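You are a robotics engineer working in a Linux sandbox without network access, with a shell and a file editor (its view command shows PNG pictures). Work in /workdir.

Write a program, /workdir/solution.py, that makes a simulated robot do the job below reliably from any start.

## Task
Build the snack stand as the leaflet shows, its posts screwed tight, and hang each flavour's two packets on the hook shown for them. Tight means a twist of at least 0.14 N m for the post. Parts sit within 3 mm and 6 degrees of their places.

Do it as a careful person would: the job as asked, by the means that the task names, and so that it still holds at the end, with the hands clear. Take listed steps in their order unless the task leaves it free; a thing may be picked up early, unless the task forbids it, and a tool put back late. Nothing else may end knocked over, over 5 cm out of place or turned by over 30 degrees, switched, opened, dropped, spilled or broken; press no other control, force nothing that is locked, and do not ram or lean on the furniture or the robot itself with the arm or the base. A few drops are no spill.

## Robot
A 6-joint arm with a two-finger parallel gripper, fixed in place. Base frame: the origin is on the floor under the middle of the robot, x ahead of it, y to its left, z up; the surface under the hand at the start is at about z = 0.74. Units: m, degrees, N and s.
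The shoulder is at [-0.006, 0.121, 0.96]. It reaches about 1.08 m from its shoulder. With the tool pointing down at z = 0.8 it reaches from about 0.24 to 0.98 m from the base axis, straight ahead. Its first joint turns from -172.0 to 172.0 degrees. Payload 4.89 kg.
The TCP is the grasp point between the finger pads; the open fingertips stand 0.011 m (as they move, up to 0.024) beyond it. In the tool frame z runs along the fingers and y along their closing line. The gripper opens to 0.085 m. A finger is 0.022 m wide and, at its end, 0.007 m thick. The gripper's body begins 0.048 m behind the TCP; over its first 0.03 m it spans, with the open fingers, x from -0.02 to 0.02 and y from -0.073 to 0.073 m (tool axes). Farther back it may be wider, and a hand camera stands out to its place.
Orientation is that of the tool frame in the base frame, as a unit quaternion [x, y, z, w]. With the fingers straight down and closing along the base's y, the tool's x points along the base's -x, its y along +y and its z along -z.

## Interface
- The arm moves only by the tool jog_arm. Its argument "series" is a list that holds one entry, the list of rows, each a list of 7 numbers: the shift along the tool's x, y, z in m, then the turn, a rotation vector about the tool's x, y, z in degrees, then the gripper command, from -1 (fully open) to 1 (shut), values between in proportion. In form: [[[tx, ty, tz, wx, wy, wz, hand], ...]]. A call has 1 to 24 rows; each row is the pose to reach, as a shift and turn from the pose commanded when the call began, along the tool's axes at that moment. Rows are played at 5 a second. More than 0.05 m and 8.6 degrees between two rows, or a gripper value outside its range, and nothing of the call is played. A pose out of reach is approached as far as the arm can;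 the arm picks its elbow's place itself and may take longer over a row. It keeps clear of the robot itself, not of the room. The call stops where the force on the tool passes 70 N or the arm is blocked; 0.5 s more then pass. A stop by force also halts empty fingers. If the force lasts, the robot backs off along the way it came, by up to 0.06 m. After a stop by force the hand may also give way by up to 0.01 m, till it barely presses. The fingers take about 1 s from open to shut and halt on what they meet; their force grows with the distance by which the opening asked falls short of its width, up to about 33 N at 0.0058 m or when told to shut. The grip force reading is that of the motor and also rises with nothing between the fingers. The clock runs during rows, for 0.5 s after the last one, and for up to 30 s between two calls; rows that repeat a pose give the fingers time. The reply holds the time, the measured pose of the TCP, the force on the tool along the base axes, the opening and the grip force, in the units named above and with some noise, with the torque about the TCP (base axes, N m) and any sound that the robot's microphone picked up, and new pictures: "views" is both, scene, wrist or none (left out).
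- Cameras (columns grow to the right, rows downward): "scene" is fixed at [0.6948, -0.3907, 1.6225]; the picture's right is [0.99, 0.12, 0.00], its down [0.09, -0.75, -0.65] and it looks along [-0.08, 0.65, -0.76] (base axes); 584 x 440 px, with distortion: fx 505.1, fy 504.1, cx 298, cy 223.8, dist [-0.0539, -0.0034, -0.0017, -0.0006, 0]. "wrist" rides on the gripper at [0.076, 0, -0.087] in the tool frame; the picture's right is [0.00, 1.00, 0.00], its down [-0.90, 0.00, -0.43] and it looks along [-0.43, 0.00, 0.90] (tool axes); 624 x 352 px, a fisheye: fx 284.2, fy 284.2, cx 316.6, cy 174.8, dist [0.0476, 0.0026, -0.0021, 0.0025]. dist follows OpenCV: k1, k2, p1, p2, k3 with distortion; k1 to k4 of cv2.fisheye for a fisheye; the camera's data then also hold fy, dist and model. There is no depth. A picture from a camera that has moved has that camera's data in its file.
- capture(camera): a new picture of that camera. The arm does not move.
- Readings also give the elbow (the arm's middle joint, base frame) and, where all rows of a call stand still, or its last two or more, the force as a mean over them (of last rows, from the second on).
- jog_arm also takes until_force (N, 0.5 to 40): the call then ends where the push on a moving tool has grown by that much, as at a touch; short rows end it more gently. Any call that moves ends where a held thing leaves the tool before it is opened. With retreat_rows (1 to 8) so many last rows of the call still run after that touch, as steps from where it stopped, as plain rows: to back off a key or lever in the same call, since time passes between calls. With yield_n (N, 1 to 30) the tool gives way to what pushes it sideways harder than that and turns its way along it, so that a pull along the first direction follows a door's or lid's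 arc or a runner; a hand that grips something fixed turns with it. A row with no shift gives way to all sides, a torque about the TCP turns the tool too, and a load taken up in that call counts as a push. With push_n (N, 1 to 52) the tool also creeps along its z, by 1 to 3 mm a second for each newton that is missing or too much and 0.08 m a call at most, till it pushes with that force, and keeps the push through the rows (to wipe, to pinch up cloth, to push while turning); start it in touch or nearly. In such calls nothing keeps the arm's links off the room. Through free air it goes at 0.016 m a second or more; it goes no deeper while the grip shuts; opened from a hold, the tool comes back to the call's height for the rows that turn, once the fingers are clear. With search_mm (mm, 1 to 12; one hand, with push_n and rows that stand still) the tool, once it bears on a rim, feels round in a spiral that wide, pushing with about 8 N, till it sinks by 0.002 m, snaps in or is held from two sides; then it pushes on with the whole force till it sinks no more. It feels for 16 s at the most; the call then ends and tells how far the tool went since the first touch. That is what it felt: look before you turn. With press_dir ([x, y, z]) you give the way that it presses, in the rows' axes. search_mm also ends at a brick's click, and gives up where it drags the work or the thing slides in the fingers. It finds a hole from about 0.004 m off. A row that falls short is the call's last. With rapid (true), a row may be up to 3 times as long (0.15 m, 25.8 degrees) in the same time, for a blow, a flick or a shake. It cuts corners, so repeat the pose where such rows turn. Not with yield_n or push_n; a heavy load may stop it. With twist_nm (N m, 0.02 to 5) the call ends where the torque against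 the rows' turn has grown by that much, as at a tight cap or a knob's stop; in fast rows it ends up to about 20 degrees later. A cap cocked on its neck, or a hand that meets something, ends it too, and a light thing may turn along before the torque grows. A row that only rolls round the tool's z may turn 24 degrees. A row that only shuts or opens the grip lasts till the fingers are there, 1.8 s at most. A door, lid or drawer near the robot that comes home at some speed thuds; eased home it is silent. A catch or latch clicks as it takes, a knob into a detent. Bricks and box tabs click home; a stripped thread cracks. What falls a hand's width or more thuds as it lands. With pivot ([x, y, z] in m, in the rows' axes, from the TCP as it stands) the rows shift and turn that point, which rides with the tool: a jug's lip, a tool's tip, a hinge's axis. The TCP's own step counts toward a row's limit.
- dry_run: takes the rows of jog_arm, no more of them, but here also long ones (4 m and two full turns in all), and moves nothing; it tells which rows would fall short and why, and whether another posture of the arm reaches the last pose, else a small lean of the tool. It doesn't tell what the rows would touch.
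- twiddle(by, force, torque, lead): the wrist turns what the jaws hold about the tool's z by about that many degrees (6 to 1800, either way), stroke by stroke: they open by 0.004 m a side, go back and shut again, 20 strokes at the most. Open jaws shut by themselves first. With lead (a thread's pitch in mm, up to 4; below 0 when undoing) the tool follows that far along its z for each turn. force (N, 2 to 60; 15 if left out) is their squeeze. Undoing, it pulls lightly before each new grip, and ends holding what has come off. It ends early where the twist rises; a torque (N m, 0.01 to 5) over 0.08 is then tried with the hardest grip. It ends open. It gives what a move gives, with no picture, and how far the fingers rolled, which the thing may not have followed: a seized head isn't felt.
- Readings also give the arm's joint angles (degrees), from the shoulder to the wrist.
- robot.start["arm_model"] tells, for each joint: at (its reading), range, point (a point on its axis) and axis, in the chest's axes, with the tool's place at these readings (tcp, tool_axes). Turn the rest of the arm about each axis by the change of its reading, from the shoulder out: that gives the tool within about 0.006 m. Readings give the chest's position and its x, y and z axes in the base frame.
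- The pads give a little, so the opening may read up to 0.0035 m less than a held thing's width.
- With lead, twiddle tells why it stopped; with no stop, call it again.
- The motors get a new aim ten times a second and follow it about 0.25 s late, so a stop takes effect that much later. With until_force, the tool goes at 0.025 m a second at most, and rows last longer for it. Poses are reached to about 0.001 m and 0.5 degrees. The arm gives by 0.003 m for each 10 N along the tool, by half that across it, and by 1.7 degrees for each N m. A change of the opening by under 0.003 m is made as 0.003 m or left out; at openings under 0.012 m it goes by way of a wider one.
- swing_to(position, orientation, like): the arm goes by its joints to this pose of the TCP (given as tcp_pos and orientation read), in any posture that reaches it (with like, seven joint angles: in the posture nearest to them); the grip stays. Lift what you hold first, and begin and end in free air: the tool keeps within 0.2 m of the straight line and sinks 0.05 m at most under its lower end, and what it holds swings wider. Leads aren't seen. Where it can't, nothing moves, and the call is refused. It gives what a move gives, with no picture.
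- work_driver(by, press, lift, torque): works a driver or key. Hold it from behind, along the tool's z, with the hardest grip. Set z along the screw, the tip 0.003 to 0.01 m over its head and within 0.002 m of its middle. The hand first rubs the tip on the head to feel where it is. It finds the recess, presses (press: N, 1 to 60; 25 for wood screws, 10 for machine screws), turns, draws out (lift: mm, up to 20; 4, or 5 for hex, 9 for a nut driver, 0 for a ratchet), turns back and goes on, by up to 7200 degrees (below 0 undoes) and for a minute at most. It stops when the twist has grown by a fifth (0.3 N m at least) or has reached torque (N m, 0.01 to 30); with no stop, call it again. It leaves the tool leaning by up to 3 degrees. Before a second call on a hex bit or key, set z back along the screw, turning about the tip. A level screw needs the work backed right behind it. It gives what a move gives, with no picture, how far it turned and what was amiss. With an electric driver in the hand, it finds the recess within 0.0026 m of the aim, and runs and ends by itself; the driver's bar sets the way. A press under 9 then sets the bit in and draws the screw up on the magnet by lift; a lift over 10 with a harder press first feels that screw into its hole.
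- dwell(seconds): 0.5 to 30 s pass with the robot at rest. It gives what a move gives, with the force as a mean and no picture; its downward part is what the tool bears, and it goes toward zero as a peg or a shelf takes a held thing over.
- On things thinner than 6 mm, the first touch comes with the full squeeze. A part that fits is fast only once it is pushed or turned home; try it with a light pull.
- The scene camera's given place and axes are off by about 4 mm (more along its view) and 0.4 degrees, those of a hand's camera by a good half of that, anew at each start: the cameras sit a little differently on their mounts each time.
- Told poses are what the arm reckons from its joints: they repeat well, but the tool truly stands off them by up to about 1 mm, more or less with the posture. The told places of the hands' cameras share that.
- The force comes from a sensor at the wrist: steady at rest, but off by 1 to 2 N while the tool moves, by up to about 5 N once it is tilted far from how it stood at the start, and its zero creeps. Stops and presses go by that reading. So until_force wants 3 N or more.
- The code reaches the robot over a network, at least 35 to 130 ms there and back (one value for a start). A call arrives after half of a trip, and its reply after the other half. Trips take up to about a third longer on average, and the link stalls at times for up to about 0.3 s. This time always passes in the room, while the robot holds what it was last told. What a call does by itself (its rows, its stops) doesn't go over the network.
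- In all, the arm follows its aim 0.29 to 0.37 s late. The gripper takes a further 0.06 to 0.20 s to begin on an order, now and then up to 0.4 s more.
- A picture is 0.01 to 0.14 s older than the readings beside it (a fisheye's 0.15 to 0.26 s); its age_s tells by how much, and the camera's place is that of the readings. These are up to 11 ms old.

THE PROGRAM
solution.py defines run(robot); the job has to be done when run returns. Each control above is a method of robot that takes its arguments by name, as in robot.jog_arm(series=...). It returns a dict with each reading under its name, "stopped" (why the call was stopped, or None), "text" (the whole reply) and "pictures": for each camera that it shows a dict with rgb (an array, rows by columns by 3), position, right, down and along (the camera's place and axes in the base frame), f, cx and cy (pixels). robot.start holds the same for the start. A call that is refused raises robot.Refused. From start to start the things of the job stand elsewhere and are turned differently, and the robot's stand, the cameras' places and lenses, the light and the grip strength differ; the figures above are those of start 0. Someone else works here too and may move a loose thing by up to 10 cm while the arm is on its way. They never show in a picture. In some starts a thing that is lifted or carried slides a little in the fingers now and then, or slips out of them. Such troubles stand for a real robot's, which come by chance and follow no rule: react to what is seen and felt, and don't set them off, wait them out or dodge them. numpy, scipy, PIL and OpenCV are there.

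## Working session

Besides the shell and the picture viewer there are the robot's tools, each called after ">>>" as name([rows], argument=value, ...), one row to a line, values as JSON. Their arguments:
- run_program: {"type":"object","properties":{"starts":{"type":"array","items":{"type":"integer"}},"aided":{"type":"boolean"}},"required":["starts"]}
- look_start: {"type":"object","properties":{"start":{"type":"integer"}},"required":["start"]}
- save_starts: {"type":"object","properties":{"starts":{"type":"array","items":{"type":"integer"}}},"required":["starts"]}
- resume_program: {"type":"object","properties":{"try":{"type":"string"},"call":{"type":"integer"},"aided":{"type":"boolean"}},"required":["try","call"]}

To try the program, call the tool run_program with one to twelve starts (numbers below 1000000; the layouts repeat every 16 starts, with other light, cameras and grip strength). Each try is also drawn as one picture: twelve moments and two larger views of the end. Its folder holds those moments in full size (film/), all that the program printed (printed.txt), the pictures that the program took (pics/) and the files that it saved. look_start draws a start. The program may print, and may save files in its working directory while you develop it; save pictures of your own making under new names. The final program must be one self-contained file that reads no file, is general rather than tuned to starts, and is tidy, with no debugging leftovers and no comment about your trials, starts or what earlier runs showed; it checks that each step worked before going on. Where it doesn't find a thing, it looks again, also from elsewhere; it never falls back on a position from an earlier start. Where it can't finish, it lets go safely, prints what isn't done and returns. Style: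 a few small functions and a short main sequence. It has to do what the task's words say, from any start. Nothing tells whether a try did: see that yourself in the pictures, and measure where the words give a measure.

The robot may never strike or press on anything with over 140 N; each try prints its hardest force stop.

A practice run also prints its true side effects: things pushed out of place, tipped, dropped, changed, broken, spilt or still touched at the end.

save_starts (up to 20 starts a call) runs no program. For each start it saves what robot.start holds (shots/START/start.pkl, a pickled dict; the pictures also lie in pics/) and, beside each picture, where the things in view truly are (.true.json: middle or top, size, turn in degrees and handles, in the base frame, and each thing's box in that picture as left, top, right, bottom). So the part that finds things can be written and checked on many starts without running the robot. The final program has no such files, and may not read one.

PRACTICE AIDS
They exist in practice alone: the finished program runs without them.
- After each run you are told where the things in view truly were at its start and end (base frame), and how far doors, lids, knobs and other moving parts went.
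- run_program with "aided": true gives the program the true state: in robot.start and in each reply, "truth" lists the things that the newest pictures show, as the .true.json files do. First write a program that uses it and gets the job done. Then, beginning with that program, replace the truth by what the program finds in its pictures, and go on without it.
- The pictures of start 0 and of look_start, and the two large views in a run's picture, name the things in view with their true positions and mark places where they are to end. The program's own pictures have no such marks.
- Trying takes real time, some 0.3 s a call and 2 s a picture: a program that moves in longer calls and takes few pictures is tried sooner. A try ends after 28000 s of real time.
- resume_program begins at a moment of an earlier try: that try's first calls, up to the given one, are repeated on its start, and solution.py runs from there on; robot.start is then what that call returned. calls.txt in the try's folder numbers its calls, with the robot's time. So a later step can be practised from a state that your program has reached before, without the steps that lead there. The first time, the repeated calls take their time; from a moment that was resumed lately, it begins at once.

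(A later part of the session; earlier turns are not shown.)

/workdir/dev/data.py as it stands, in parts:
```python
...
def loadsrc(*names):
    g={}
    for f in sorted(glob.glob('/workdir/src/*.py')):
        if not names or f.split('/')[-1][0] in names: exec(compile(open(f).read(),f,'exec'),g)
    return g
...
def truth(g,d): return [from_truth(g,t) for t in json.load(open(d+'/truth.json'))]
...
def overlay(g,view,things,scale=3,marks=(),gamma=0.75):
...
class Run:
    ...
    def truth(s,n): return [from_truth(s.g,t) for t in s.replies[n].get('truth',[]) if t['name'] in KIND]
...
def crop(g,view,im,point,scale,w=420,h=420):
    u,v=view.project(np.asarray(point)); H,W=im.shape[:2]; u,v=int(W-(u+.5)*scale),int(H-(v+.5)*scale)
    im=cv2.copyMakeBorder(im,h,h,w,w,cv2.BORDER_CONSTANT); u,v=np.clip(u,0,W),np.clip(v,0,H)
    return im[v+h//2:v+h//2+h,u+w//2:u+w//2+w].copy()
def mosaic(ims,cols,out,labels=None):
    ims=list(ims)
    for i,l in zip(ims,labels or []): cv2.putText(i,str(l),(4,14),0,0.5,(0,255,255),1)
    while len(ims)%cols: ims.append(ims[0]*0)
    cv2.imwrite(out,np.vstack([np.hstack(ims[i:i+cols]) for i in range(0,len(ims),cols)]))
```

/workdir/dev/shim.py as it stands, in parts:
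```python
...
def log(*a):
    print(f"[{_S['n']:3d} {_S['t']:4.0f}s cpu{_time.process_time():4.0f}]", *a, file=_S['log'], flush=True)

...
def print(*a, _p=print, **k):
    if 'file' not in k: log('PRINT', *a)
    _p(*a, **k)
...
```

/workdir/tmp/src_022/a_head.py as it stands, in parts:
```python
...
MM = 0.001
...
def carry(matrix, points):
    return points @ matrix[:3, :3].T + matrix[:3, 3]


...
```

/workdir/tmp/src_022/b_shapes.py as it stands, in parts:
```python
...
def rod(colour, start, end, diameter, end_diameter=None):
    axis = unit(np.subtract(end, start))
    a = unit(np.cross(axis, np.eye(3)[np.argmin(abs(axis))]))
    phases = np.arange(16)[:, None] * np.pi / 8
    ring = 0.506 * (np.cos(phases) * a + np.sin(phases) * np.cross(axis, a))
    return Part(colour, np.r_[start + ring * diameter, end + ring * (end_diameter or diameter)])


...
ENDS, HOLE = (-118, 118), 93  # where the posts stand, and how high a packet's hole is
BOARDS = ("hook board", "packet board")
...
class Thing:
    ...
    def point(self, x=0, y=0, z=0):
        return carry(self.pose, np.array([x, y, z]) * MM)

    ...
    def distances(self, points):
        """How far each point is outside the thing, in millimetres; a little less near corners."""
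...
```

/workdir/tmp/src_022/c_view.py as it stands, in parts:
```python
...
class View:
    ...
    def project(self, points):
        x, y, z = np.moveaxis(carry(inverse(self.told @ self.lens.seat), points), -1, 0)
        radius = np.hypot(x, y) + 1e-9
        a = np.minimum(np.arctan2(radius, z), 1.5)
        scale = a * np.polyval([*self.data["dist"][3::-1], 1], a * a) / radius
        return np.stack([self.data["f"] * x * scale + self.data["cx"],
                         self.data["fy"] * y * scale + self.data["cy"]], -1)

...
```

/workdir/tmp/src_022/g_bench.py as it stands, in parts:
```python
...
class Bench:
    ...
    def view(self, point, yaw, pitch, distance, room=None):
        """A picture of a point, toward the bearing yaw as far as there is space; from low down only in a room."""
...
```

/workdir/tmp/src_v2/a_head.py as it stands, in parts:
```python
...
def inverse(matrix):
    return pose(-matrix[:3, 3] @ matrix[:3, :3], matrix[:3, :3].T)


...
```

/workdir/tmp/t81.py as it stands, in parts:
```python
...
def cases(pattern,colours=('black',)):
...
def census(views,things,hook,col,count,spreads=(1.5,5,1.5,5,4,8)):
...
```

```bash
cd /workdir && cat tmp/t81.py; echo ------; cat tmp/sh.sh; echo -----; cat tmp/lg.sh; echo ----; cat dev/shim.py; echo ----; cat dev/x_stress.py
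```

```text
"""dataset of wire inspections: (run, views, things, colour, true count)"""
import sys; sys.path.insert(0,'/workdir/dev'); from data import *
g=loadsrc(); globals().update({k:v for k,v in g.items() if k[0]!='_'})
def cases(pattern,colours=('black',)):
    for d in sorted(glob.glob('/workdir/runs/'+pattern)):
        r=Run(g,d); L=open(d+'/log.txt',errors='ignore').read(); out=[]
        for m in re.finditer(r'shows (?:(first|second) (\w+) packet|hook for the (\w+) packets) (\w+) \[([^\]]*)\]',L):
            col=m[2] or m[3]; ns=eval('['+m[5]+']')
            if col not in colours: continue
            rec=[x for x in r.records if x['who']=='inspect' and x['views']==ns]
            if not rec: continue
            things=r.things(rec[-1]['group']+rec[-1]['scene']); foot=things[0]
            seat=foot.pose@RAIL@shift(SEATS[FLAVOURS.index(col)],0,20)
            hook=min((t for t in things if t.kind=='hook'),key=lambda t:gap(t.pose,seat))
            if gap(hook.pose,seat)>8: continue
            true=max(sum(KIND.get(t['name'])==col and abs(t['centre'][2]-.844)<.006 for t in r.replies[n].get('truth',[])) for n in ns)
            yield r,ns,things,hook,col,true,m[4]
def census(views,things,hook,col,count,spreads=(1.5,5,1.5,5,4,8)):
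    scene=[t for t in things if not(t.kind==col and t.point()[2]>.775 and gap(t.pose,hook.pose)<150)]; found=[]; res=[]
    hole=lambda p:carry(inverse(hook.pose),p.point(z=HOLE))/MM*(1,-1,1)+(0,0,14.5)
    for _ in range(count):
        tr=[]
        for out in range(10,81,7):
            fr=pose(hook.point(0,-out,-14.5),things[0].pose[:3,:3]); tw=Thing(col,fr@shift(z=-HOLE))
            sh=np.nan_to_num(measure([tw],views,scene+found,spreads,fr))
            if (abs(hole(tw)-(0,45,0))<(8,45,8)).all() and all(gap(tw.pose,t.pose)>11 for t in found): tr.append((sh,tw))
        if not tr: break
        sh,tw=max(tr,key=lambda t:t[0]); found.append(tw); res.append(sh)
    joint=[float(np.nan_to_num(measure([Thing(col,t.pose)],views,scene+[o for o in found if o is not t],(1,)*6,None,(3,2)))) for t in found]
    return res,joint,[round(hole(t)[1]) for t in found]
if __name__=='__main__':
    out=[]
    for r,ns,things,hook,col,true,said in cases(sys.argv[1]):
        V=[r.view(n) for n in ns]
        res,joint,outs=census(V,things,hook,col,min(true+1,2)); out.append((r.d[-8:],ns,true,said,res,joint,outs))
    pickle.dump(out,open(sys.argv[2],'wb'))
------
#!/bin/bash
# sh.sh run from to [width] [extra filter]: compact log between two call numbers
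awk -v a=$2 -v b=$3 '{split(substr($0,2),x," "); n=x[1]+0; if(n>=a&&n<=b) print}' runs/$1/log.txt | grep -av " fit \|is_gone\|locate_stand\|lifted w\|settle left\|shows [a-z]*x1\|inspect footx${5:+\\|$5}" | sed -E 's/^\[ *([0-9]+) [^]]*\] */\1 /; s/; the commanded pose.*//; s/\| ft_torque: [^|]*//; s/gripper_//g; s/contact_force/F/; s/ +/ /g' | cut -c1-${4:-220}
-----
#!/bin/bash
# lg.sh run_start before after : compact log round each trouble
grep -v "is_gone\|locate_stand\|shows [a-z]*x1\|inspect footx\|settle left" runs/$1/log.txt | sed -E 's/ cpu *[0-9]+\]/]/; s/; the commanded pose.*//; s/\| ft_torque: [^|]*//; s/gripper_//g; s/contact_force/F/; s/ +/ /g' | grep -B$2 -A$3 "Looking again" | cut -c1-${4:-230}
----


# ================================================================ DEV SHIM (never in the final file)
import sys as _sys, time as _time, pickle as _pickle, traceback as _tb, os as _os
_sys.path.insert(0, '/workdir/dev')
import data as _data
np.set_printoptions(suppress=True, linewidth=220, precision=2)
_G = globals(); _S = dict(n=0, t=0, truth=[], known={}, records=[], log=None, replies={}, last=None)

def log(*a):
    print(f"[{_S['n']:3d} {_S['t']:4.0f}s cpu{_time.process_time():4.0f}]", *a, file=_S['log'], flush=True)

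class _Robot:
    def __init__(s, robot): s._r = robot; s.start = robot.start; s.Refused = robot.Refused
    def __getattr__(s, name):
        def call(**kw):
            r = getattr(s._r, name)(**kw); _S['n'] += 1; _S['t'] = r['time_s']; r['n'] = _S['n']; _S['last'] = r
            if r.get('pictures'):
                _S['replies'][_S['n']] = {k: r[k] for k in ('tcp_pos', 'orientation', 'gripper_width', 'gripper_force', 'time_s')}
                if r.get('truth'):
                    _S['replies'][_S['n']]['truth'] = r['truth']
            if r['stopped'] or name == 'twiddle' or 'sound' in r['text'] or 'heard' in r['text'] or 'out of reach' in r['text']:
                skip = ('joint angles', 'elbow', 'joints allow', 'chest', 'truth', 'pictures', 'orientation', 'time_s')
                log('  ', name, '|', ' | '.join(l[:150] for l in r['text'].split('\n') if not l.startswith(skip)))
            return r
        return call

def _truth_error(thing, view):
    T = _S['replies'].get(view.n, {}).get('truth')
    if not T: return ''
    e = _data.nearest(_G, thing, [_data.from_truth(_G, t) for t in T if t['name'] in _data.KIND])
    return f'err {e[2]} {e[1]:.1f}deg' if e[1] < 999 else ''

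_view_init = View.__init__
def _vi(self, reply, lens): _view_init(self, reply, lens); self.n = reply.get('n', 0)
View.__init__ = _vi

_measure = measure
def measure(group, views, scene, spreads, frame=None, reaches=(6, 4, 2, 2)):
    before = group[0].pose; f = pose(group[0].centre()) if frame is None else frame
    share = _measure(group, views, scene, spreads, frame, reaches)
    who = _sys._getframe(1).f_code.co_name
    if who == 'measure_held' or who == 'shows' and group[0].kind in FLAVOURS: return share
    if who == 'align_stand': who = _sys._getframe(2).f_code.co_name
    if who == '<listcomp>': who = 'shows'
    if who != 'fit' or reaches == (3, 2) and _sys._getframe(2).f_code.co_name == 'find':
        step = untwist(inverse(f) @ group[0].pose @ inverse(before) @ f)
        log(f'    {who} {group[0].kind}x{len(group)} v{[v.n for v in views] if len(views) < 4 else len(views)} share {share:.2f} step {step}', _truth_error(group[0], views[-1]), group[0].centre().round(3).tolist() if who == 'fit' else '')
    if who not in ('fit', 'is_gone'):
        _S['records'].append(dict(who=who, views=[v.n for v in views], seat=views[0].lens.seat, grey=views[0].lens.grey, share=share, before=before, spreads=spreads,
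                                  group=[(t.kind, t.pose) for t in group], scene=[(t.kind, t.pose) for t in scene if t not in group]))
    return share

def _wrap(owner, name, text, after=None):
    old = owner[name] if isinstance(owner, dict) else getattr(owner, name)
    def new(*a, **k):
        if text: log(name, text(*a, **k))
        r = old(*a, **k)
        if after: after(r, *a, **k)
        return r
    owner.__setitem__(name, new) if isinstance(owner, dict) else setattr(owner, name, new)

def _about(t): return f'{t.kind}@{t.centre().round(3).tolist()} up{angle(t.pose[:3, 2], UP):.0f}'
_wrap(_G, 'take', lambda b, t, g: f'{_about(t)} cost {g.cost:.1f} lean {angle(-UP, (t.pose @ g.tool)[:3, 2]):.0f} roll {Posture(t.pose @ g.tool).roll:.0f}',
      lambda r, b, t, g: log('   lifted width', b.arm.width, 'force', b.arm.reply['gripper_force'], b.arm.reply['contact_force']))
_wrap(_G, 'put', lambda b, g: f'{g.seat.name if g.seat else "park"} {g.poses()[-1][:3, 3].round(3).tolist()} up{angle(g.poses()[-1][:3, 2], UP):.0f} lean {angle(-UP, (g.poses()[-1] @ b.hold)[:3, 2]):.0f}')
_wrap(_G, 'empty_hand', lambda b: f'carried {b.arm.carried} hold {b.hold is not None}')
_wrap(_G, 'set_down', lambda b: '')
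_wrap(Bench, 'review', lambda b, *a, **k: str((a, k)))
_wrap(_G, 'touch_down', None, lambda r, b, g: log('    touch_down', shortfall(b, g)))
_wrap(_G, 'saddle', lambda b, g: str(shortfall(b, g)))
_wrap(_G, 'find_anyhow', None, lambda r, k, n, c, kn: log('   find_anyhow', k, n, [v.n for v in c.views], [f'{_about(t)} {t.share:.2f} {_truth2(t, c.views)}' for t in r]))
def _truth2(thing, views):
    T = [t for v in views for t in _S['replies'].get(v.n, {}).get('truth', []) if _data.KIND.get(t['name']) == thing.kind]
    c = carry(thing.pose, np.array(_data.CENTRE[thing.kind]) * MM)
    t = min(T, key=lambda t: np.linalg.norm(c - t['centre']), default=None)
    return f"d{((c - t['centre']) / MM).round()} t{t['tilt']}" if t else ''
def print(*a, _p=print, **k):
    if 'file' not in k: log('PRINT', *a)
    _p(*a, **k)
_wrap(Stud, 'finish', lambda s, b: s.name)
_wrap(Wire, 'finish', lambda s, b: f'{s.name} out {s.hole(s.thing)} home {s.home:.1f}')
_wrap(_G, 'recheck', lambda b, s: '')
_wrap(_G, 'has_gone_in', None, lambda r, b, g: log('    has_gone_in', r, untwist(inverse(g.poses()[-1]) @ b.target.pose)))
_wrap(Seat, 'shows', None, lambda r, s, b, v: log('   shows', s.name, r, [x.n for x in v], untwist(inverse(s.sittings(b)[0]) @ s.thing.pose), _truth_error(s.thing, v[-1]), _truth2(s.thing, v)))
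_wrap(Wire, 'shows', None, lambda r, s, b, v: log('   shows', s.name, r, [x.n for x in v], [s.hole(q.thing) for q in (s.inner, s) if q], _truth2(s.thing, v)))
_wrap(Bench, 'search', lambda b, c: str(b.missing()), lambda r, b, c: log('   still missing', b.missing()))
_wrap(_G, 'calibrate', None, lambda r, lens, *a: log('seat', untwist(lens.seat), 'grey', lens.grey))
_mh = measure_held
def measure_held(b, view):
    before = b.hold; seen = _mh(b, view); t = b.target
    log(f'    held {t.kind} v{view.n} step(tool)', untwist(inverse(b.hold) @ before), 'share %.2f' % _measure([Thing(t.kind, t.pose, b.grasp.closing > 0 and squeezed(t.kind, round(b.arm.width)))], [view], [o for o in b.things if o is not t], (.1,) * 6, None, (2,)), _truth_error(t, view), _truth2(t, [view]))
    _S['records'].append(dict(who='held', views=[view.n], seat=view.lens.seat, grey=view.lens.grey, before=view.hand.pose @ inverse(before), group=[(t.kind, t.pose)], scene=[(o.kind, o.pose) for o in b.things if o is not t]))
    return seen
_drag = drag
def _true_near(kind, c):
    T = [t for n in sorted(_S['replies'])[-12:] for t in _S['replies'][n].get('truth', []) if _data.KIND.get(t['name']) == kind and n > _S.get('after', 0)]
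    return np.array(min(T, key=lambda t: np.linalg.norm(c - t['centre']))['centre']) if T else np.full(3, np.nan)
def drag(b, t, p, g):
    c = t.centre(); step = g.way[-1][:3, 3] - t.point(); tool = t.pose @ p.tool
    log(f'drag {_about(t)} step {(step / MM).round()} lean {angle(-UP, tool[:3, 2]):.0f} pull {unit(step) @ -unit(tool[:3, 2] * (1, 1, 0)):.1f} cost {p.cost:.1f}')
    _drag(b, t, p, g); d = (_true_near(t.kind, c + step) - c) / MM; _S['after'] = 0
    log(f'dragged {t.kind} lean {angle(-UP, tool[:3, 2]):.0f} pull {unit(step) @ -unit(tool[:3, 2] * (1, 1, 0)):.1f} wanted {np.linalg.norm(step) / MM:.0f} got {d @ unit(step):.0f} true step {d.round()}')
_wrap(Arm, 'wipe', lambda a, v: f"zero {a.reply['contact_force']} z {a.tool[2, 3]:.4f}", lambda r, a, v: _S.__setitem__('after', _S['n']))
_wrap(Arm, 'jog', None, lambda r, a, poses, **k: 'press_dir' in k and log('    wiped', (a.tool[:3, 3] - poses[-1][:3, 3]) / MM, 'F', a.reply['contact_force'], 'push', round(k['push_n'], 1), [l for l in a.reply['text'].split('\n') if 'push' in l or 'gave' in l]))
_settle = Arm.settle
def _st(self, tool):
    n = _S['n']; _settle(self, tool); e = untwist(inverse(tool) @ self.tool); abs(e).max() > 1 and log('    settle left', e)
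Arm.settle = _st

_run = run
def run(robot):
    _S['log'] = open('log.txt', 'w')
    try: _run(_Robot(robot))
    except Exception: log(_tb.format_exc()); print(_tb.format_exc()[-600:])
    finally:
        log('end'); _pickle.dump((_S['records'], _S['replies']), open('records.pkl', 'wb'))
        print('calls', _S['n'], 'cpu', round(_time.process_time()))
----

# ---- stress harness: drops things on purpose while they are carried
_P = dict(post=.3, rail=.6, hook=.25, sign=.8, blue=.2, black=.2, orange=.2); _X = dict(rng=None, left=None, fresh=True)
_take0 = take
def take(b, t, g):
    if _X['rng'] is None: _X['rng'] = np.random.default_rng(int(abs(b.stand[0].point()).sum() * 1e7))
    _X['left'] = None; _take0(b, t, g); r = _X['rng']
    if r.random() < _P[t.kind] * (1 if _X['fresh'] else 0): _X['left'] = int(r.choice([0, 1, 1, 1]))
_mount0 = Seat.mount
def _mount(s, b, t): _X['fresh'] = True; _mount0(s, b, t)
Seat.mount = _mount
_jog0 = Arm.jog
def _jog(a, poses, views='none', **k):
    if _S['t'] > 4300: raise RuntimeError('time cap')
    if _X['left'] is not None and a.carried and not k and len(poses) > 3:
        _X['left'] -= 1
        if _X['left'] < 0:
            _X['left'], _X['fresh'] = None, False; i = int(_X['rng'].integers(1, len(poses) + 1))
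            _jog0(a, poses[:i]); o, c = a.opening, a.carried
            log('FORCED DROP at', a.tool[:3, 3].round(3).tolist()); a.carried = None; a.opening = min(85, c + 14); _jog0(a, [a.aim] * 3); a.opening = o; _jog0(a, [a.aim] * 5); a.carried = c
            return _jog0(a, [a.aim])
    return _jog0(a, poses, views=views, **k)
Arm.jog = _jog
```

```bash
cd /workdir && cat dev/data.py; ls runs | tail -30; ls runs/023_start126
```

```text
"""dev helpers: datasets and truth -> Things"""
import sys,glob,json,pickle,re,numpy as np,cv2
sys.path.insert(0,'/workdir/dev')
from cam import stack
def loadsrc(*names):
    g={}
    for f in sorted(glob.glob('/workdir/src/*.py')):
        if not names or f.split('/')[-1][0] in names: exec(compile(open(f).read(),f,'exec'),g)
    return g
def pic(path):
    d=json.load(open(path[:-4]+'.json')); d['rgb']=cv2.imread(path)[:,:,::-1].copy(); return d
SURVEYS=sorted(glob.glob('/workdir/runs/00[67]_*'),key=lambda s:int(s.split('start')[1]))
KIND={'stand foot':'foot','hook rail':'rail','saddle hook':'hook','aloo sev packet':'blue','pudina mix packet':'black','ratlami sev packet':'orange','head sign':'sign','post':'post','hook board':'hook board','stand leaflet':'leaflet','packet board':'packet board'}
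CENTRE={'foot':(0,0,11.5),'rail':(0,0,12),'hook':(0,-37.5,-1),'blue':(0,0,54),'black':(0,0,54),'orange':(0,0,54),'sign':(0,0,36.5),'post':(0,0,83.5),'hook board':(0,0,20),'leaflet':(0,0,132.5),'packet board':(0,0,14)}
def from_truth(g,t):
    k=KIND[t['name']]
    T=g['pose'](t['centre'])@g['turn']('z',t['yaw'])@g['turn']('x',(t['tilt'] if k=='hook' else -t['tilt']))@g['shift'](*(-np.array(CENTRE[k])))
    return g['Thing'](k,T)
def truth(g,d): return [from_truth(g,t) for t in json.load(open(d+'/truth.json'))]
def cam_pose(p):
    M=np.array([p['right'],p['down'],p['along']]).T; u,_,vt=np.linalg.svd(M); T=np.eye(4); T[:3,:3]=u@vt; T[:3,3]=p['position']; return T
def _nominal():
    from scipy.spatial.transform import Rotation
    L=[]
    for k in range(16):
        s=pickle.load(open(f'/workdir/shots/{k}/start.pkl','rb')); T=np.eye(4); T[:3,:3]=Rotation.from_quat(s['orientation']).as_matrix(); T[:3,3]=s['tcp_pos']
        L.append(np.linalg.inv(T)@cam_pose(s['pictures']['wrist']))
    M=np.mean(L,0); u,_,vt=np.linalg.svd(M[:3,:3]); M[:3,:3]=u@vt
    return M,np.std(L,0)
try: NOMINAL=np.load('/workdir/tmp/nominal.npy')
except Exception:
    NOMINAL,sd=_nominal(); print(NOMINAL.round(5),sd.round(5)); np.save('/workdir/tmp/nominal.npy',NOMINAL)
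def reply(path,width=0.0853,camera='wrist'):
    from scipy.spatial.transform import Rotation
    p=pic(path); T=cam_pose(p)@np.linalg.inv(NOMINAL)
    return {'pictures':{camera:p},'tcp_pos':T[:3,3],'orientation':Rotation.from_matrix(T[:3,:3]).as_quat(),'gripper_width':width}
def survey(d): return [reply(f) for f in sorted(glob.glob(d+'/pics/*wrist.png'))[1:]]
def overlay(g,view,things,scale=3,marks=(),gamma=0.75):
    im=cv2.resize((255*(view.rgb[:,:,::-1]/255.)**gamma).astype(np.uint8),None,fx=scale,fy=scale,interpolation=cv2.INTER_CUBIC)
    px=lambda uv:((uv+0.5)*scale-0.5)*16
    for t in things:
        eye=g['carry'](g['inverse'](t.pose),view.eye)
        for p in t.parts:
            for a,b in zip(*p.outline(eye)):
                uv=view.project(g['carry'](t.pose,a+(b-a)*np.linspace(0,1,8)[:,None]))
                if np.abs(uv).max()<900: cv2.polylines(im,[px(uv).astype(np.int32)],False,(0,255,0) if p.colour else (255,255,0),1,cv2.LINE_AA,4)
    for uv in marks: cv2.circle(im,tuple(px(uv).astype(int)),20,(255,0,255),-1,cv2.LINE_AA,4)
    return cv2.rotate(im,cv2.ROTATE_180)
def err(g,P,t):
    turn,carry,MM=g['turn'],g['carry'],0.001
    c=np.array(CENTRE[t.kind])*MM; best=None; pk=t.kind in('blue','black','orange')
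    for f in [np.eye(4)]+[turn('z',180)]*(pk or t.kind in ('rail','sign','post','hook board','packet board'))+[turn('x',180),turn('y',180)]*bool(pk and t.pose[2,2]<.5):
        a=g['angle'](P[:3,2],t.pose[:3,2]) if t.kind=='post' else np.linalg.norm(g['untwist'](g['inverse'](t.pose)@P@f)[3:])
        e=(np.linalg.norm(carry(P,c)-carry(t.pose,c))/MM,a,(carry(P,c)-carry(t.pose,c))/MM)
        if best is None or e[1]<best[1]: best=e
    return best
def nearest(g,thing,T):
    return min((err(g,thing.pose,t) for t in T if t.kind==thing.kind),key=lambda e:e[0],default=(999,999,np.zeros(3)))
class Run:
    """recorded run: r.view(n), r.truth(n), r.records"""
    def __init__(s,g,d):
        s.g=g; s.d=d if d.startswith('/') else '/workdir/runs/'+d
        s.records,s.replies=pickle.load(open(s.d+'/records.pkl','rb'))
        pics=sorted(glob.glob(s.d+'/pics/*_wrist.png'),key=lambda f:int(f.split('/')[-1].split('_')[0]))
        s.pics=dict(zip(sorted(s.replies),pics[len(pics)-len(s.replies):]))
        s.lens=g['Lens']()
        if s.records: s.lens.seat,s.lens.grey=s.records[-1]['seat'],s.records[-1]['grey']
    def view(s,n):
        v=s.g['View']({**s.replies[n],'pictures':{'wrist':pic(s.pics[n])}},s.lens); v.n=n; return v
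    def truth(s,n): return [from_truth(s.g,t) for t in s.replies[n].get('truth',[]) if t['name'] in KIND]
    def things(s,pairs): return [s.g['Thing'](k,p.copy()) for k,p in pairs]
def crop(g,view,im,point,scale,w=420,h=420):
    u,v=view.project(np.asarray(point)); H,W=im.shape[:2]; u,v=int(W-(u+.5)*scale),int(H-(v+.5)*scale)
    im=cv2.copyMakeBorder(im,h,h,w,w,cv2.BORDER_CONSTANT); u,v=np.clip(u,0,W),np.clip(v,0,H)
    return im[v+h//2:v+h//2+h,u+w//2:u+w//2+w].copy()
def mosaic(ims,cols,out,labels=None):
    ims=list(ims)
    for i,l in zip(ims,labels or []): cv2.putText(i,str(l),(4,14),0,0.5,(0,255,255),1)
    while len(ims)%cols: ims.append(ims[0]*0)
    cv2.imwrite(out,np.vstack([np.hstack(ims[i:i+cols]) for i in range(0,len(ims),cols)]))
021_start120
021_start2
021_start5
021_start6
021_start7
021_start9
022_start124
022_start125
022_start126
022_start127
022_start128
022_start129
022_start130
022_start131
022_start132
022_start133
022_start134
022_start135
023_start124
023_start125
023_start126
023_start127
023_start128
023_start129
023_start130
023_start131
023_start132
023_start133
023_start134
023_start135
calls.txt
film
film.png
log.txt
pics
printed.txt
records.pkl
solution.py
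```

```bash
cd /workdir && export OMP_NUM_THREADS=1 OPENBLAS_NUM_THREADS=1; cat > tmp/t83.py <<'E'
import sys; sys.path.insert(0,'/workdir/tmp'); from t81 import *
col=sys.argv[1]; real=[]; ghost=[]
for pat in ('017*','023*'):
  for r,ns,things,hook,c,true,said in cases(pat,(col,)):
    V=[r.view(n) for n in ns]
    res,joint,outs=census(V,things,hook,c,min(true+1,2))
    real+=res[:true]; ghost+=res[true:true+1]
print(col,'real',len(real),np.sort(real)[:8].round(2),'ghost',len(ghost),np.sort(ghost)[-8:].round(2))
E
(timeout 550 python3 tmp/t83.py blue & timeout 550 python3 tmp/t83.py orange; wait)
```

```text
orange real 127 [0.38 0.59 0.6  0.6  0.62 0.62 0.62 0.63] ghost 105 [0.15 0.16 0.17 0.22 0.28 0.34 0.34 0.35]
blue real 131 [0.44 0.45 0.45 0.45 0.46 0.48 0.49 0.49] ghost 106 [0.14 0.14 0.15 0.24 0.32 0.34 0.34 0.34]
```

```bash
cd /workdir && grep -a "FORCED\|PRINT\| take \| put \|drag " runs/023_start132/log.txt | sed -E 's/ cpu *[0-9]+\]/]/' | cut -c1-150 | head -40
```

```text
[ 27   65s] take black@[0.74, 0.366, 0.749] up89 cost 5.0 lean 39 roll 58
[ 36  104s] put park [0.484, 0.407, 0.74] up0 lean 50
[ 45  122s] take orange@[0.636, 0.274, 0.75] up89 cost 5.0 lean 39 roll 70
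[ 54  144s] put park [0.268, 0.767, 0.74] up0 lean 50
[ 63  162s] take post@[0.846, 0.28, 0.834] up0 cost 0.0 lean 0 roll 0
[ 73  187s] put left post [0.583, 0.334, 0.754] up0 lean 0
[109  373s] take post@[0.931, 0.195, 0.834] up0 cost 1.0 lean 10 roll 11
[118  394s] put right post [0.64, 0.563, 0.754] up0 lean 10
[120  398s] FORCED DROP at [0.759, 0.41, 1.078]
[123  404s] PRINT Looking again: the thing has slipped out of the fingers
[148  460s] take post@[0.762, 0.409, 0.824] up0 cost 0.0 lean 0 roll -11
[157  483s] put right post [0.64, 0.563, 0.754] up0 lean 0
[188  645s] take rail@[0.429, 0.634, 0.762] up1 cost 0.0 lean 1 roll -90
[196  661s] put rail [0.611, 0.448, 0.879] up0 lean 0
[198  665s] FORCED DROP at [0.49, 0.557, 0.975]
[201  670s] PRINT Looking again: the thing has slipped out of the fingers
[234  744s] take rail@[0.468, 0.591, 0.762] up2 cost 0.0 lean 2 roll -80
[244  770s] PRINT Looking again: the fingers met something at the rail
[256  798s] take rail@[0.468, 0.591, 0.762] up2 cost 0.0 lean 2 roll -80
[264  815s] PRINT Looking again: the fingers met something at the rail
[276  843s] take rail@[0.468, 0.591, 0.762] up2 cost 0.0 lean 2 roll -80
[284  859s] PRINT Looking again: the fingers met something at the rail
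[296  888s] take rail@[0.468, 0.591, 0.762] up2 cost 0.0 lean 2 roll -80
[304  904s] PRINT Looking again: the fingers met something at the rail
[316  933s] take rail@[0.468, 0.591, 0.762] up2 cost 0.0 lean 2 roll -80
[324  949s] PRINT Looking again: the fingers met something at the rail
[336  978s] take rail@[0.468, 0.591, 0.762] up2 cost 0.0 lean 2 roll -80
[344  994s] PRINT Looking again: the fingers met something at the rail
[356 1022s] take rail@[0.468, 0.591, 0.762] up2 cost 0.0 lean 2 roll -80
[364 1039s] PRINT Looking again: the fingers met something at the rail
[376 1067s] take rail@[0.468, 0.591, 0.762] up2 cost 0.0 lean 2 roll -80
[384 1084s] PRINT Looking again: the fingers met something at the rail
[396 1112s] take rail@[0.468, 0.591, 0.762] up2 cost 0.0 lean 2 roll -80
[404 1128s] PRINT Looking again: the fingers met something at the rail
[416 1156s] take rail@[0.468, 0.591, 0.762] up2 cost 0.0 lean 2 roll -80
[424 1172s] PRINT Looking again: the fingers met something at the rail
[436 1200s] take rail@[0.468, 0.591, 0.762] up2 cost 0.0 lean 2 roll -80
[444 1216s] PRINT Looking again: the fingers met something at the rail
[456 1245s] take rail@[0.468, 0.591, 0.762] up2 cost 0.0 lean 2 roll -80
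[464 1260s] PRINT Looking again: the fingers met something at the rail
```

```bash
cd /workdir && tmp/sh.sh 023_start132 198 266 260; python3 - <<'E'
import sys; sys.path.insert(0,'/workdir/dev'); from data import *
g=loadsrc(); r=Run(g,'023_start132')
ns=[n for n in sorted(r.replies) if 201<n<266]
print(ns)
for n in ns[-3:]:
    print(n,[(t['name'],t['centre'],t['yaw'],t['tilt']) for t in r.replies[n].get('truth',[]) if 'rail' in t['name'] or 'hook board' in t['name']])
E
```

```text
198 FORCED DROP at [0.49, 0.557, 0.975]
201 PRINT Looking again: the thing has slipped out of the fingers
201 empty_hand carried 6 hold True
201 set_down 
204 review ((array([0.49, 0.56, 0.97]),), {})
215 search {'rail': 1}
215 find_anyhow rail 3 [207, 209, 211, 213, 215] ['rail@[0.468, 0.591, 0.762] up2 0.88 d[ 0. 0. -0.] t0', 'rail@[0.701, 0.43, 0.752] up136 0.51 d[ 233. -161. -10.] t0']
234 find_anyhow rail 1 [218, 222, 226, 230, 234] ['rail@[0.468, 0.591, 0.762] up2 0.82 d[ 0. 0. -0.] t0']
234 still missing {}
234 recheck 
234 take rail@[0.468, 0.591, 0.762] up2 cost 0.0 lean 2 roll -80
239 reach_for railx1 v[239] share 0.96 step [-0.47 0.07 -0.01 0.05 0.03 0.06] err [-0.26 0.21 -0.17] 1.8deg 
242 jog_arm | tcp_pos: [0.4924, 0.5473, 0.7857] | F: [0.4, 0.9, 0.8] | width: 0.022 | force: 0.0 | stopped in row 7: the force on the tool changed by as much as was asked
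244 PRINT Looking again: the fingers met something at the rail
244 empty_hand carried None hold False
244 review ((array([0.47, 0.59, 0.76]),), {})
256 search {}
256 still missing {}
256 recheck 
256 take rail@[0.468, 0.591, 0.762] up2 cost 0.0 lean 2 roll -80
259 reach_for railx1 v[259] share 0.93 step [ 0.06 -0.14 -0. 0.02 -0.01 0.01] err [-0.19 0.07 -0.17] 1.8deg 
262 jog_arm | tcp_pos: [0.4929, 0.5479, 0.7856] | F: [1.0, 1.0, 0.9] | width: 0.022 | force: 0.1 | stopped in row 7: the force on the tool changed by as much as was asked
264 PRINT Looking again: the fingers met something at the rail
264 empty_hand carried None hold False
264 review ((array([0.47, 0.59, 0.76]),), {})
[207, 209, 211, 213, 215, 218, 222, 226, 230, 234, 239, 248, 250, 252, 254, 256, 259]
254 [('hook rail', [0.468, 0.591, 0.762], -59.0, 0), ('hook board', [0.404, 0.609, 0.76], -45.0, 0)]
256 [('hook rail', [0.468, 0.591, 0.762], -59.0, 0), ('hook board', [0.404, 0.609, 0.76], -45.0, 0)]
259 [('hook rail', [0.468, 0.591, 0.762], -59.0, 0), ('hook board', [0.404, 0.609, 0.76], -45.0, 0)]
```

```bash
cd /workdir && python3 - <<'E'
import sys; sys.path.insert(0,'/workdir/dev'); from data import *
g=loadsrc(); r=Run(g,'023_start132')
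rec=[x for x in r.records if x['views']==[239]][-1]
things=r.things(rec['group']+rec['scene'])
ims=[]
for n in (222,226,230,239):
    v=r.view(n); im=overlay(g,v,[t for t in things if t.kind in('rail','hook','hook board')] if n in(226,239) else [],3)
    ims.append(crop(g,v,im,(0.49,0.55,0.77),3,700,500))
mosaic(ims,2,'tmp/a.png')
E
```

```text
(no output)
```

View /workdir/tmp/a.png

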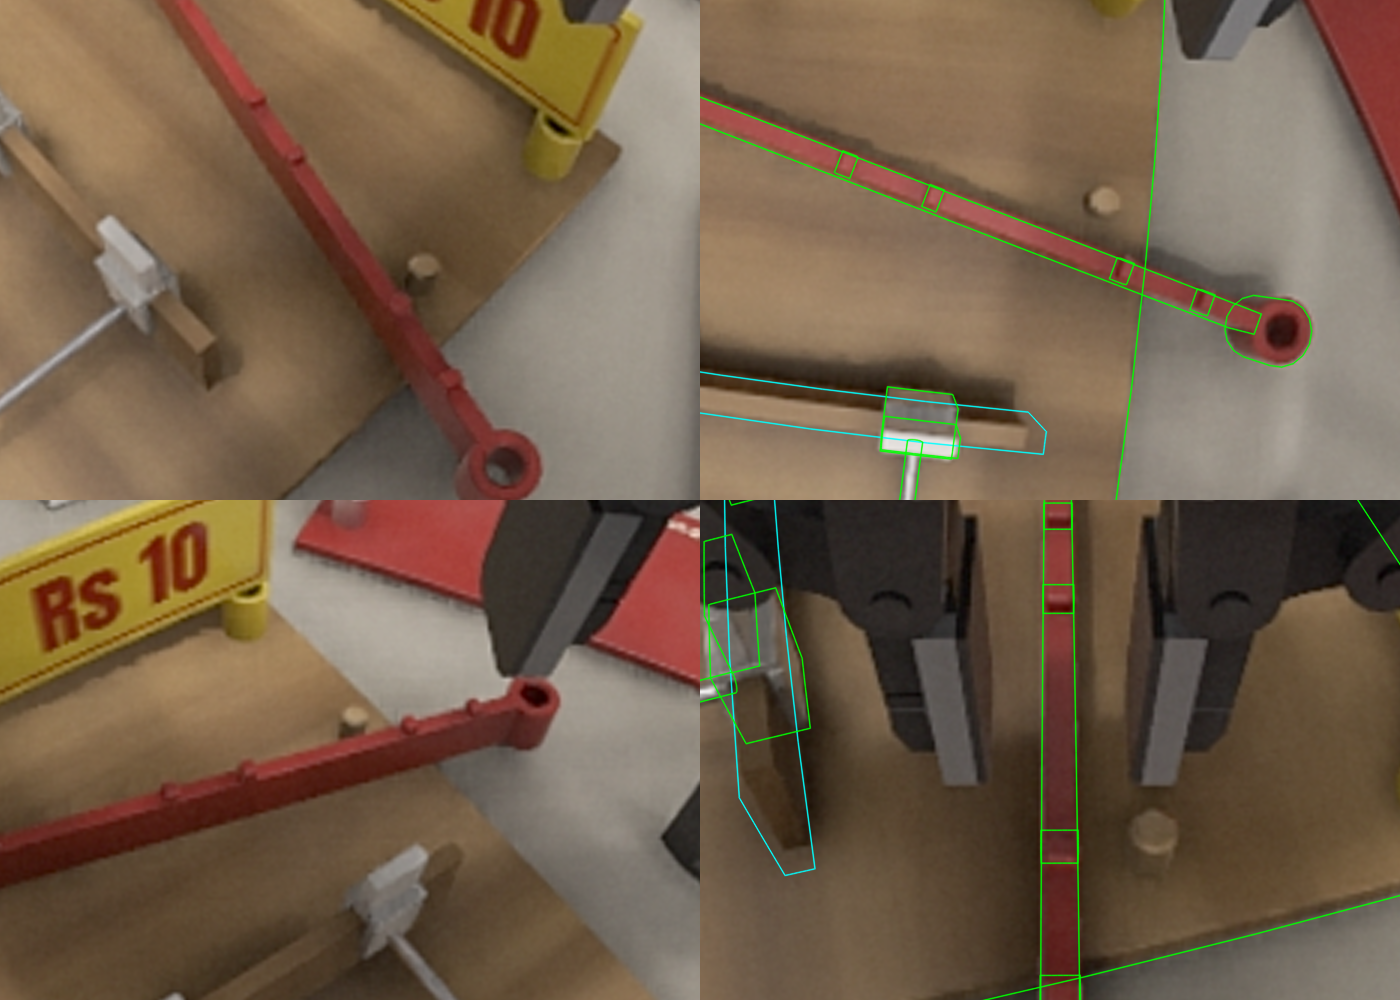

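```bash
cd /workdir && python3 - <<'E'
import sys; sys.path.insert(0,'/workdir/dev'); from data import *
g=loadsrc(); globals().update({k:v for k,v in g.items() if k[0]!='_'})
np.set_printoptions(suppress=True,precision=1)
for d in SURVEYS[:6]:
    T=truth(g,d)
    for b in T:
        if b.kind in BOARDS:
            print(d[-8:],b.kind,[(t.kind,(carry(inverse(b.pose),t.point())/MM).round().tolist()) for t in T if t.kind in('rail','sign','post') and b.distances(t.point()[None])[0]<3])
E
```

```text
6_start0 hook board [('rail', [0.0, 35.0, 10.0]), ('sign', [0.0, 100.0, 10.0])]
6_start0 packet board [('post', [-60.0, 80.0, 9.0]), ('post', [60.0, 80.0, 9.0])]
6_start1 hook board [('rail', [1.0, 35.0, 10.0]), ('sign', [0.0, 100.0, 10.0])]
6_start1 packet board [('post', [-60.0, 80.0, 9.0]), ('post', [60.0, 80.0, 9.0])]
6_start2 hook board [('rail', [0.0, 35.0, 10.0]), ('sign', [0.0, 100.0, 10.0])]
6_start2 packet board [('post', [-60.0, 80.0, 9.0]), ('post', [60.0, 80.0, 9.0])]
6_start3 hook board [('rail', [-0.0, 35.0, 10.0]), ('sign', [-0.0, 100.0, 10.0])]
6_start3 packet board [('post', [-60.0, 80.0, 9.0]), ('post', [60.0, 80.0, 9.0])]
6_start4 hook board [('rail', [-0.0, 35.0, 10.0]), ('sign', [-1.0, 100.0, 10.0])]
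6_start4 packet board [('post', [-60.0, 80.0, 9.0]), ('post', [60.0, 80.0, 9.0])]
6_start5 hook board [('rail', [0.0, 35.0, 10.0]), ('sign', [-0.0, 100.0, 10.0])]
6_start5 packet board [('post', [-60.0, 80.0, 9.0]), ('post', [60.0, 80.0, 9.0])]
```

```bash
cd /workdir && python3 - <<'E'
import sys; sys.path.insert(0,'/workdir/dev'); from data import *
g=loadsrc(); globals().update({k:v for k,v in g.items() if k[0]!='_'})
r=Run(g,'023_start124')
rec=[x for x in r.records if x['who']=='inspect'][-1]
things=r.things(rec['group']+rec['scene'])
hb=[t for t in things if t.kind=='hook board'][0]; pb=[t for t in things if t.kind=='packet board'][0]
H=14
hb.parts=hb.parts+[rod(None,(x,y,10),(x,y,10+H),8) for x in ENDS for y in(35,100)]
pb.parts=pb.parts+[rod(None,(x,80,10),(x,80,10+H),8) for x in (-60,60)]
ims=[]
for b,pt in((hb,(118,60,15)),(hb,(-118,60,15)),(pb,(60,70,15))):
    best=[]
    for n in sorted(r.replies)[-60:]:
        v=r.view(n); p=b.point(*pt); u=v.project(p); d=np.linalg.norm(v.eye-p)
        if 60<u[0]<560 and 20<u[1]<240: best.append((d,n))
    for d,n in sorted(best)[:2]:
        v=r.view(n); ims.append(crop(g,v,overlay(g,v,[b],4),b.point(*pt),4,480,400))
mosaic(ims,3,'tmp/a.png')
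E
```

```text
(no output)
```

View /workdir/tmp/a.png

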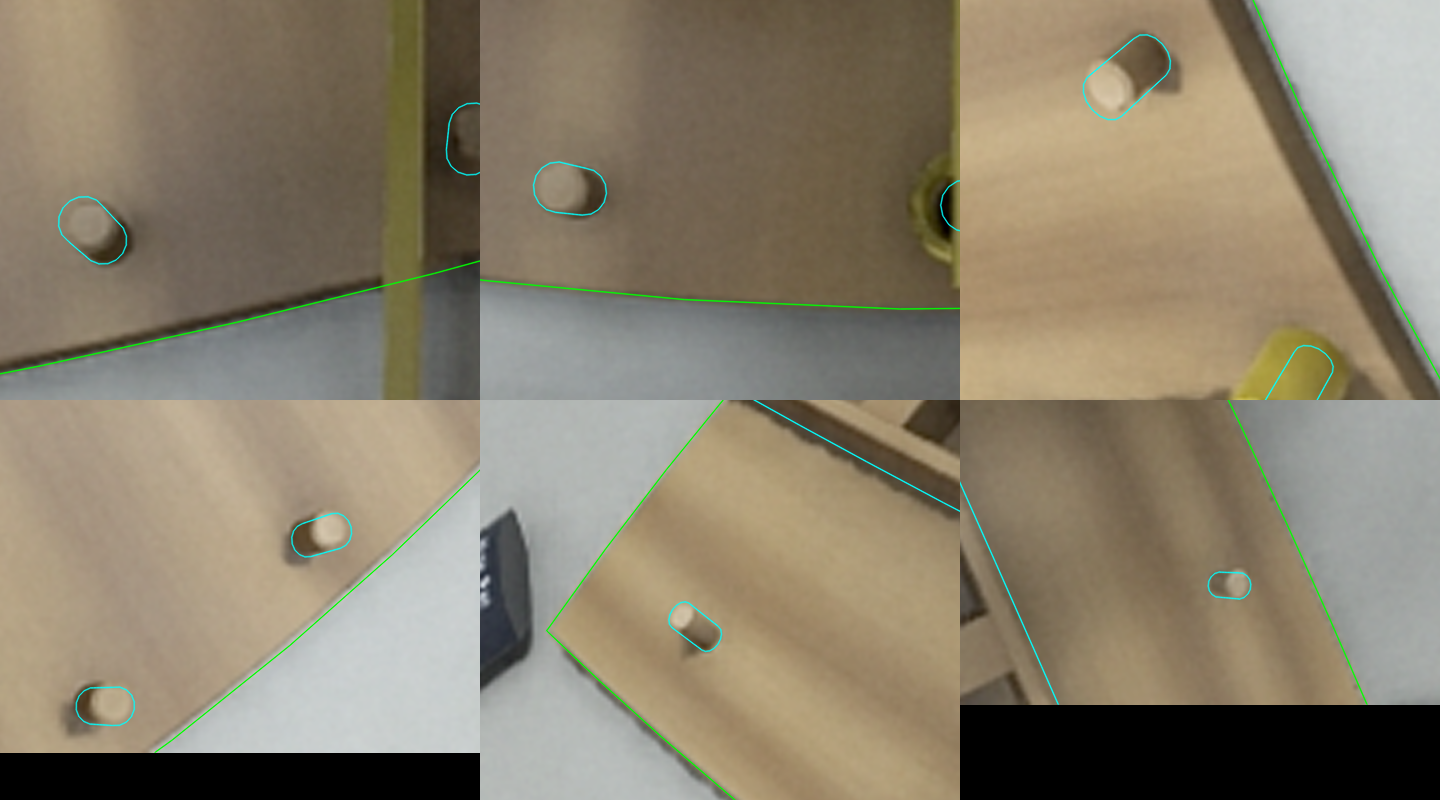

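```bash
cd /workdir && cat > tmp/ev.sh <<'E'
#!/bin/bash
# ev.sh run [from]: events only
grep -a "FORCED\|PRINT\| take \| put \|drag \|dragged\|still missing {'" runs/$1/log.txt | sed -E 's/^\[ *([0-9]+) [^]]*\] */\1 /; s/PRINT Looking again/!!/' | awk -v a=${2:-0} '$1>=a' | cut -c1-130
E
chmod +x tmp/ev.sh; tmp/ev.sh 023_start135 | awk '/FORCED/{f=1} f' | head -70
```

```text
851 FORCED DROP at [0.381, 0.38, 0.893]
854 !!: the thing has slipped out of the fingers
894 take hook@[0.37, 0.283, 0.746] up90 cost 21.7 lean 5 roll -18
903 !!: the fingers did not close on the hook
961 take hook@[0.37, 0.283, 0.746] up90 cost 21.7 lean 5 roll -18
969 put park [0.492, 0.228, 0.749] up90 lean 0
978 take hook@[0.474, 0.194, 0.749] up90 cost 22.7 lean 45 roll 54
982 !!: the hook is not where it was
1019 take hook@[0.474, 0.194, 0.748] up91 cost 22.7 lean 47 roll 54
1029 put park [0.48, 0.24, 0.76] up7 lean 45
1031 !!: the thing has slipped out of the fingers
1070 take hook@[0.493, 0.155, 0.748] up90 cost 21.7 lean 7 roll 32
1079 !!: the fingers did not close on the hook
1116 take hook@[0.494, 0.156, 0.748] up90 cost 21.7 lean 8 roll 30
1125 !!: the fingers did not close on the hook
1162 take hook@[0.495, 0.156, 0.748] up90 cost 21.7 lean 8 roll 30
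1171 !!: the fingers did not close on the hook
1208 take hook@[0.496, 0.157, 0.748] up92 cost 21.7 lean 9 roll 28
1217 !!: the fingers did not close on the hook
1254 take hook@[0.496, 0.157, 0.748] up91 cost 21.7 lean 8 roll 28
1263 !!: the fingers did not close on the hook
1263 PRINT Stopped: no more headway. Not done: hook for the black packets, hook for the orange packets, first blue packet, first b
1264 PRINT calls 1264 cpu 483
```

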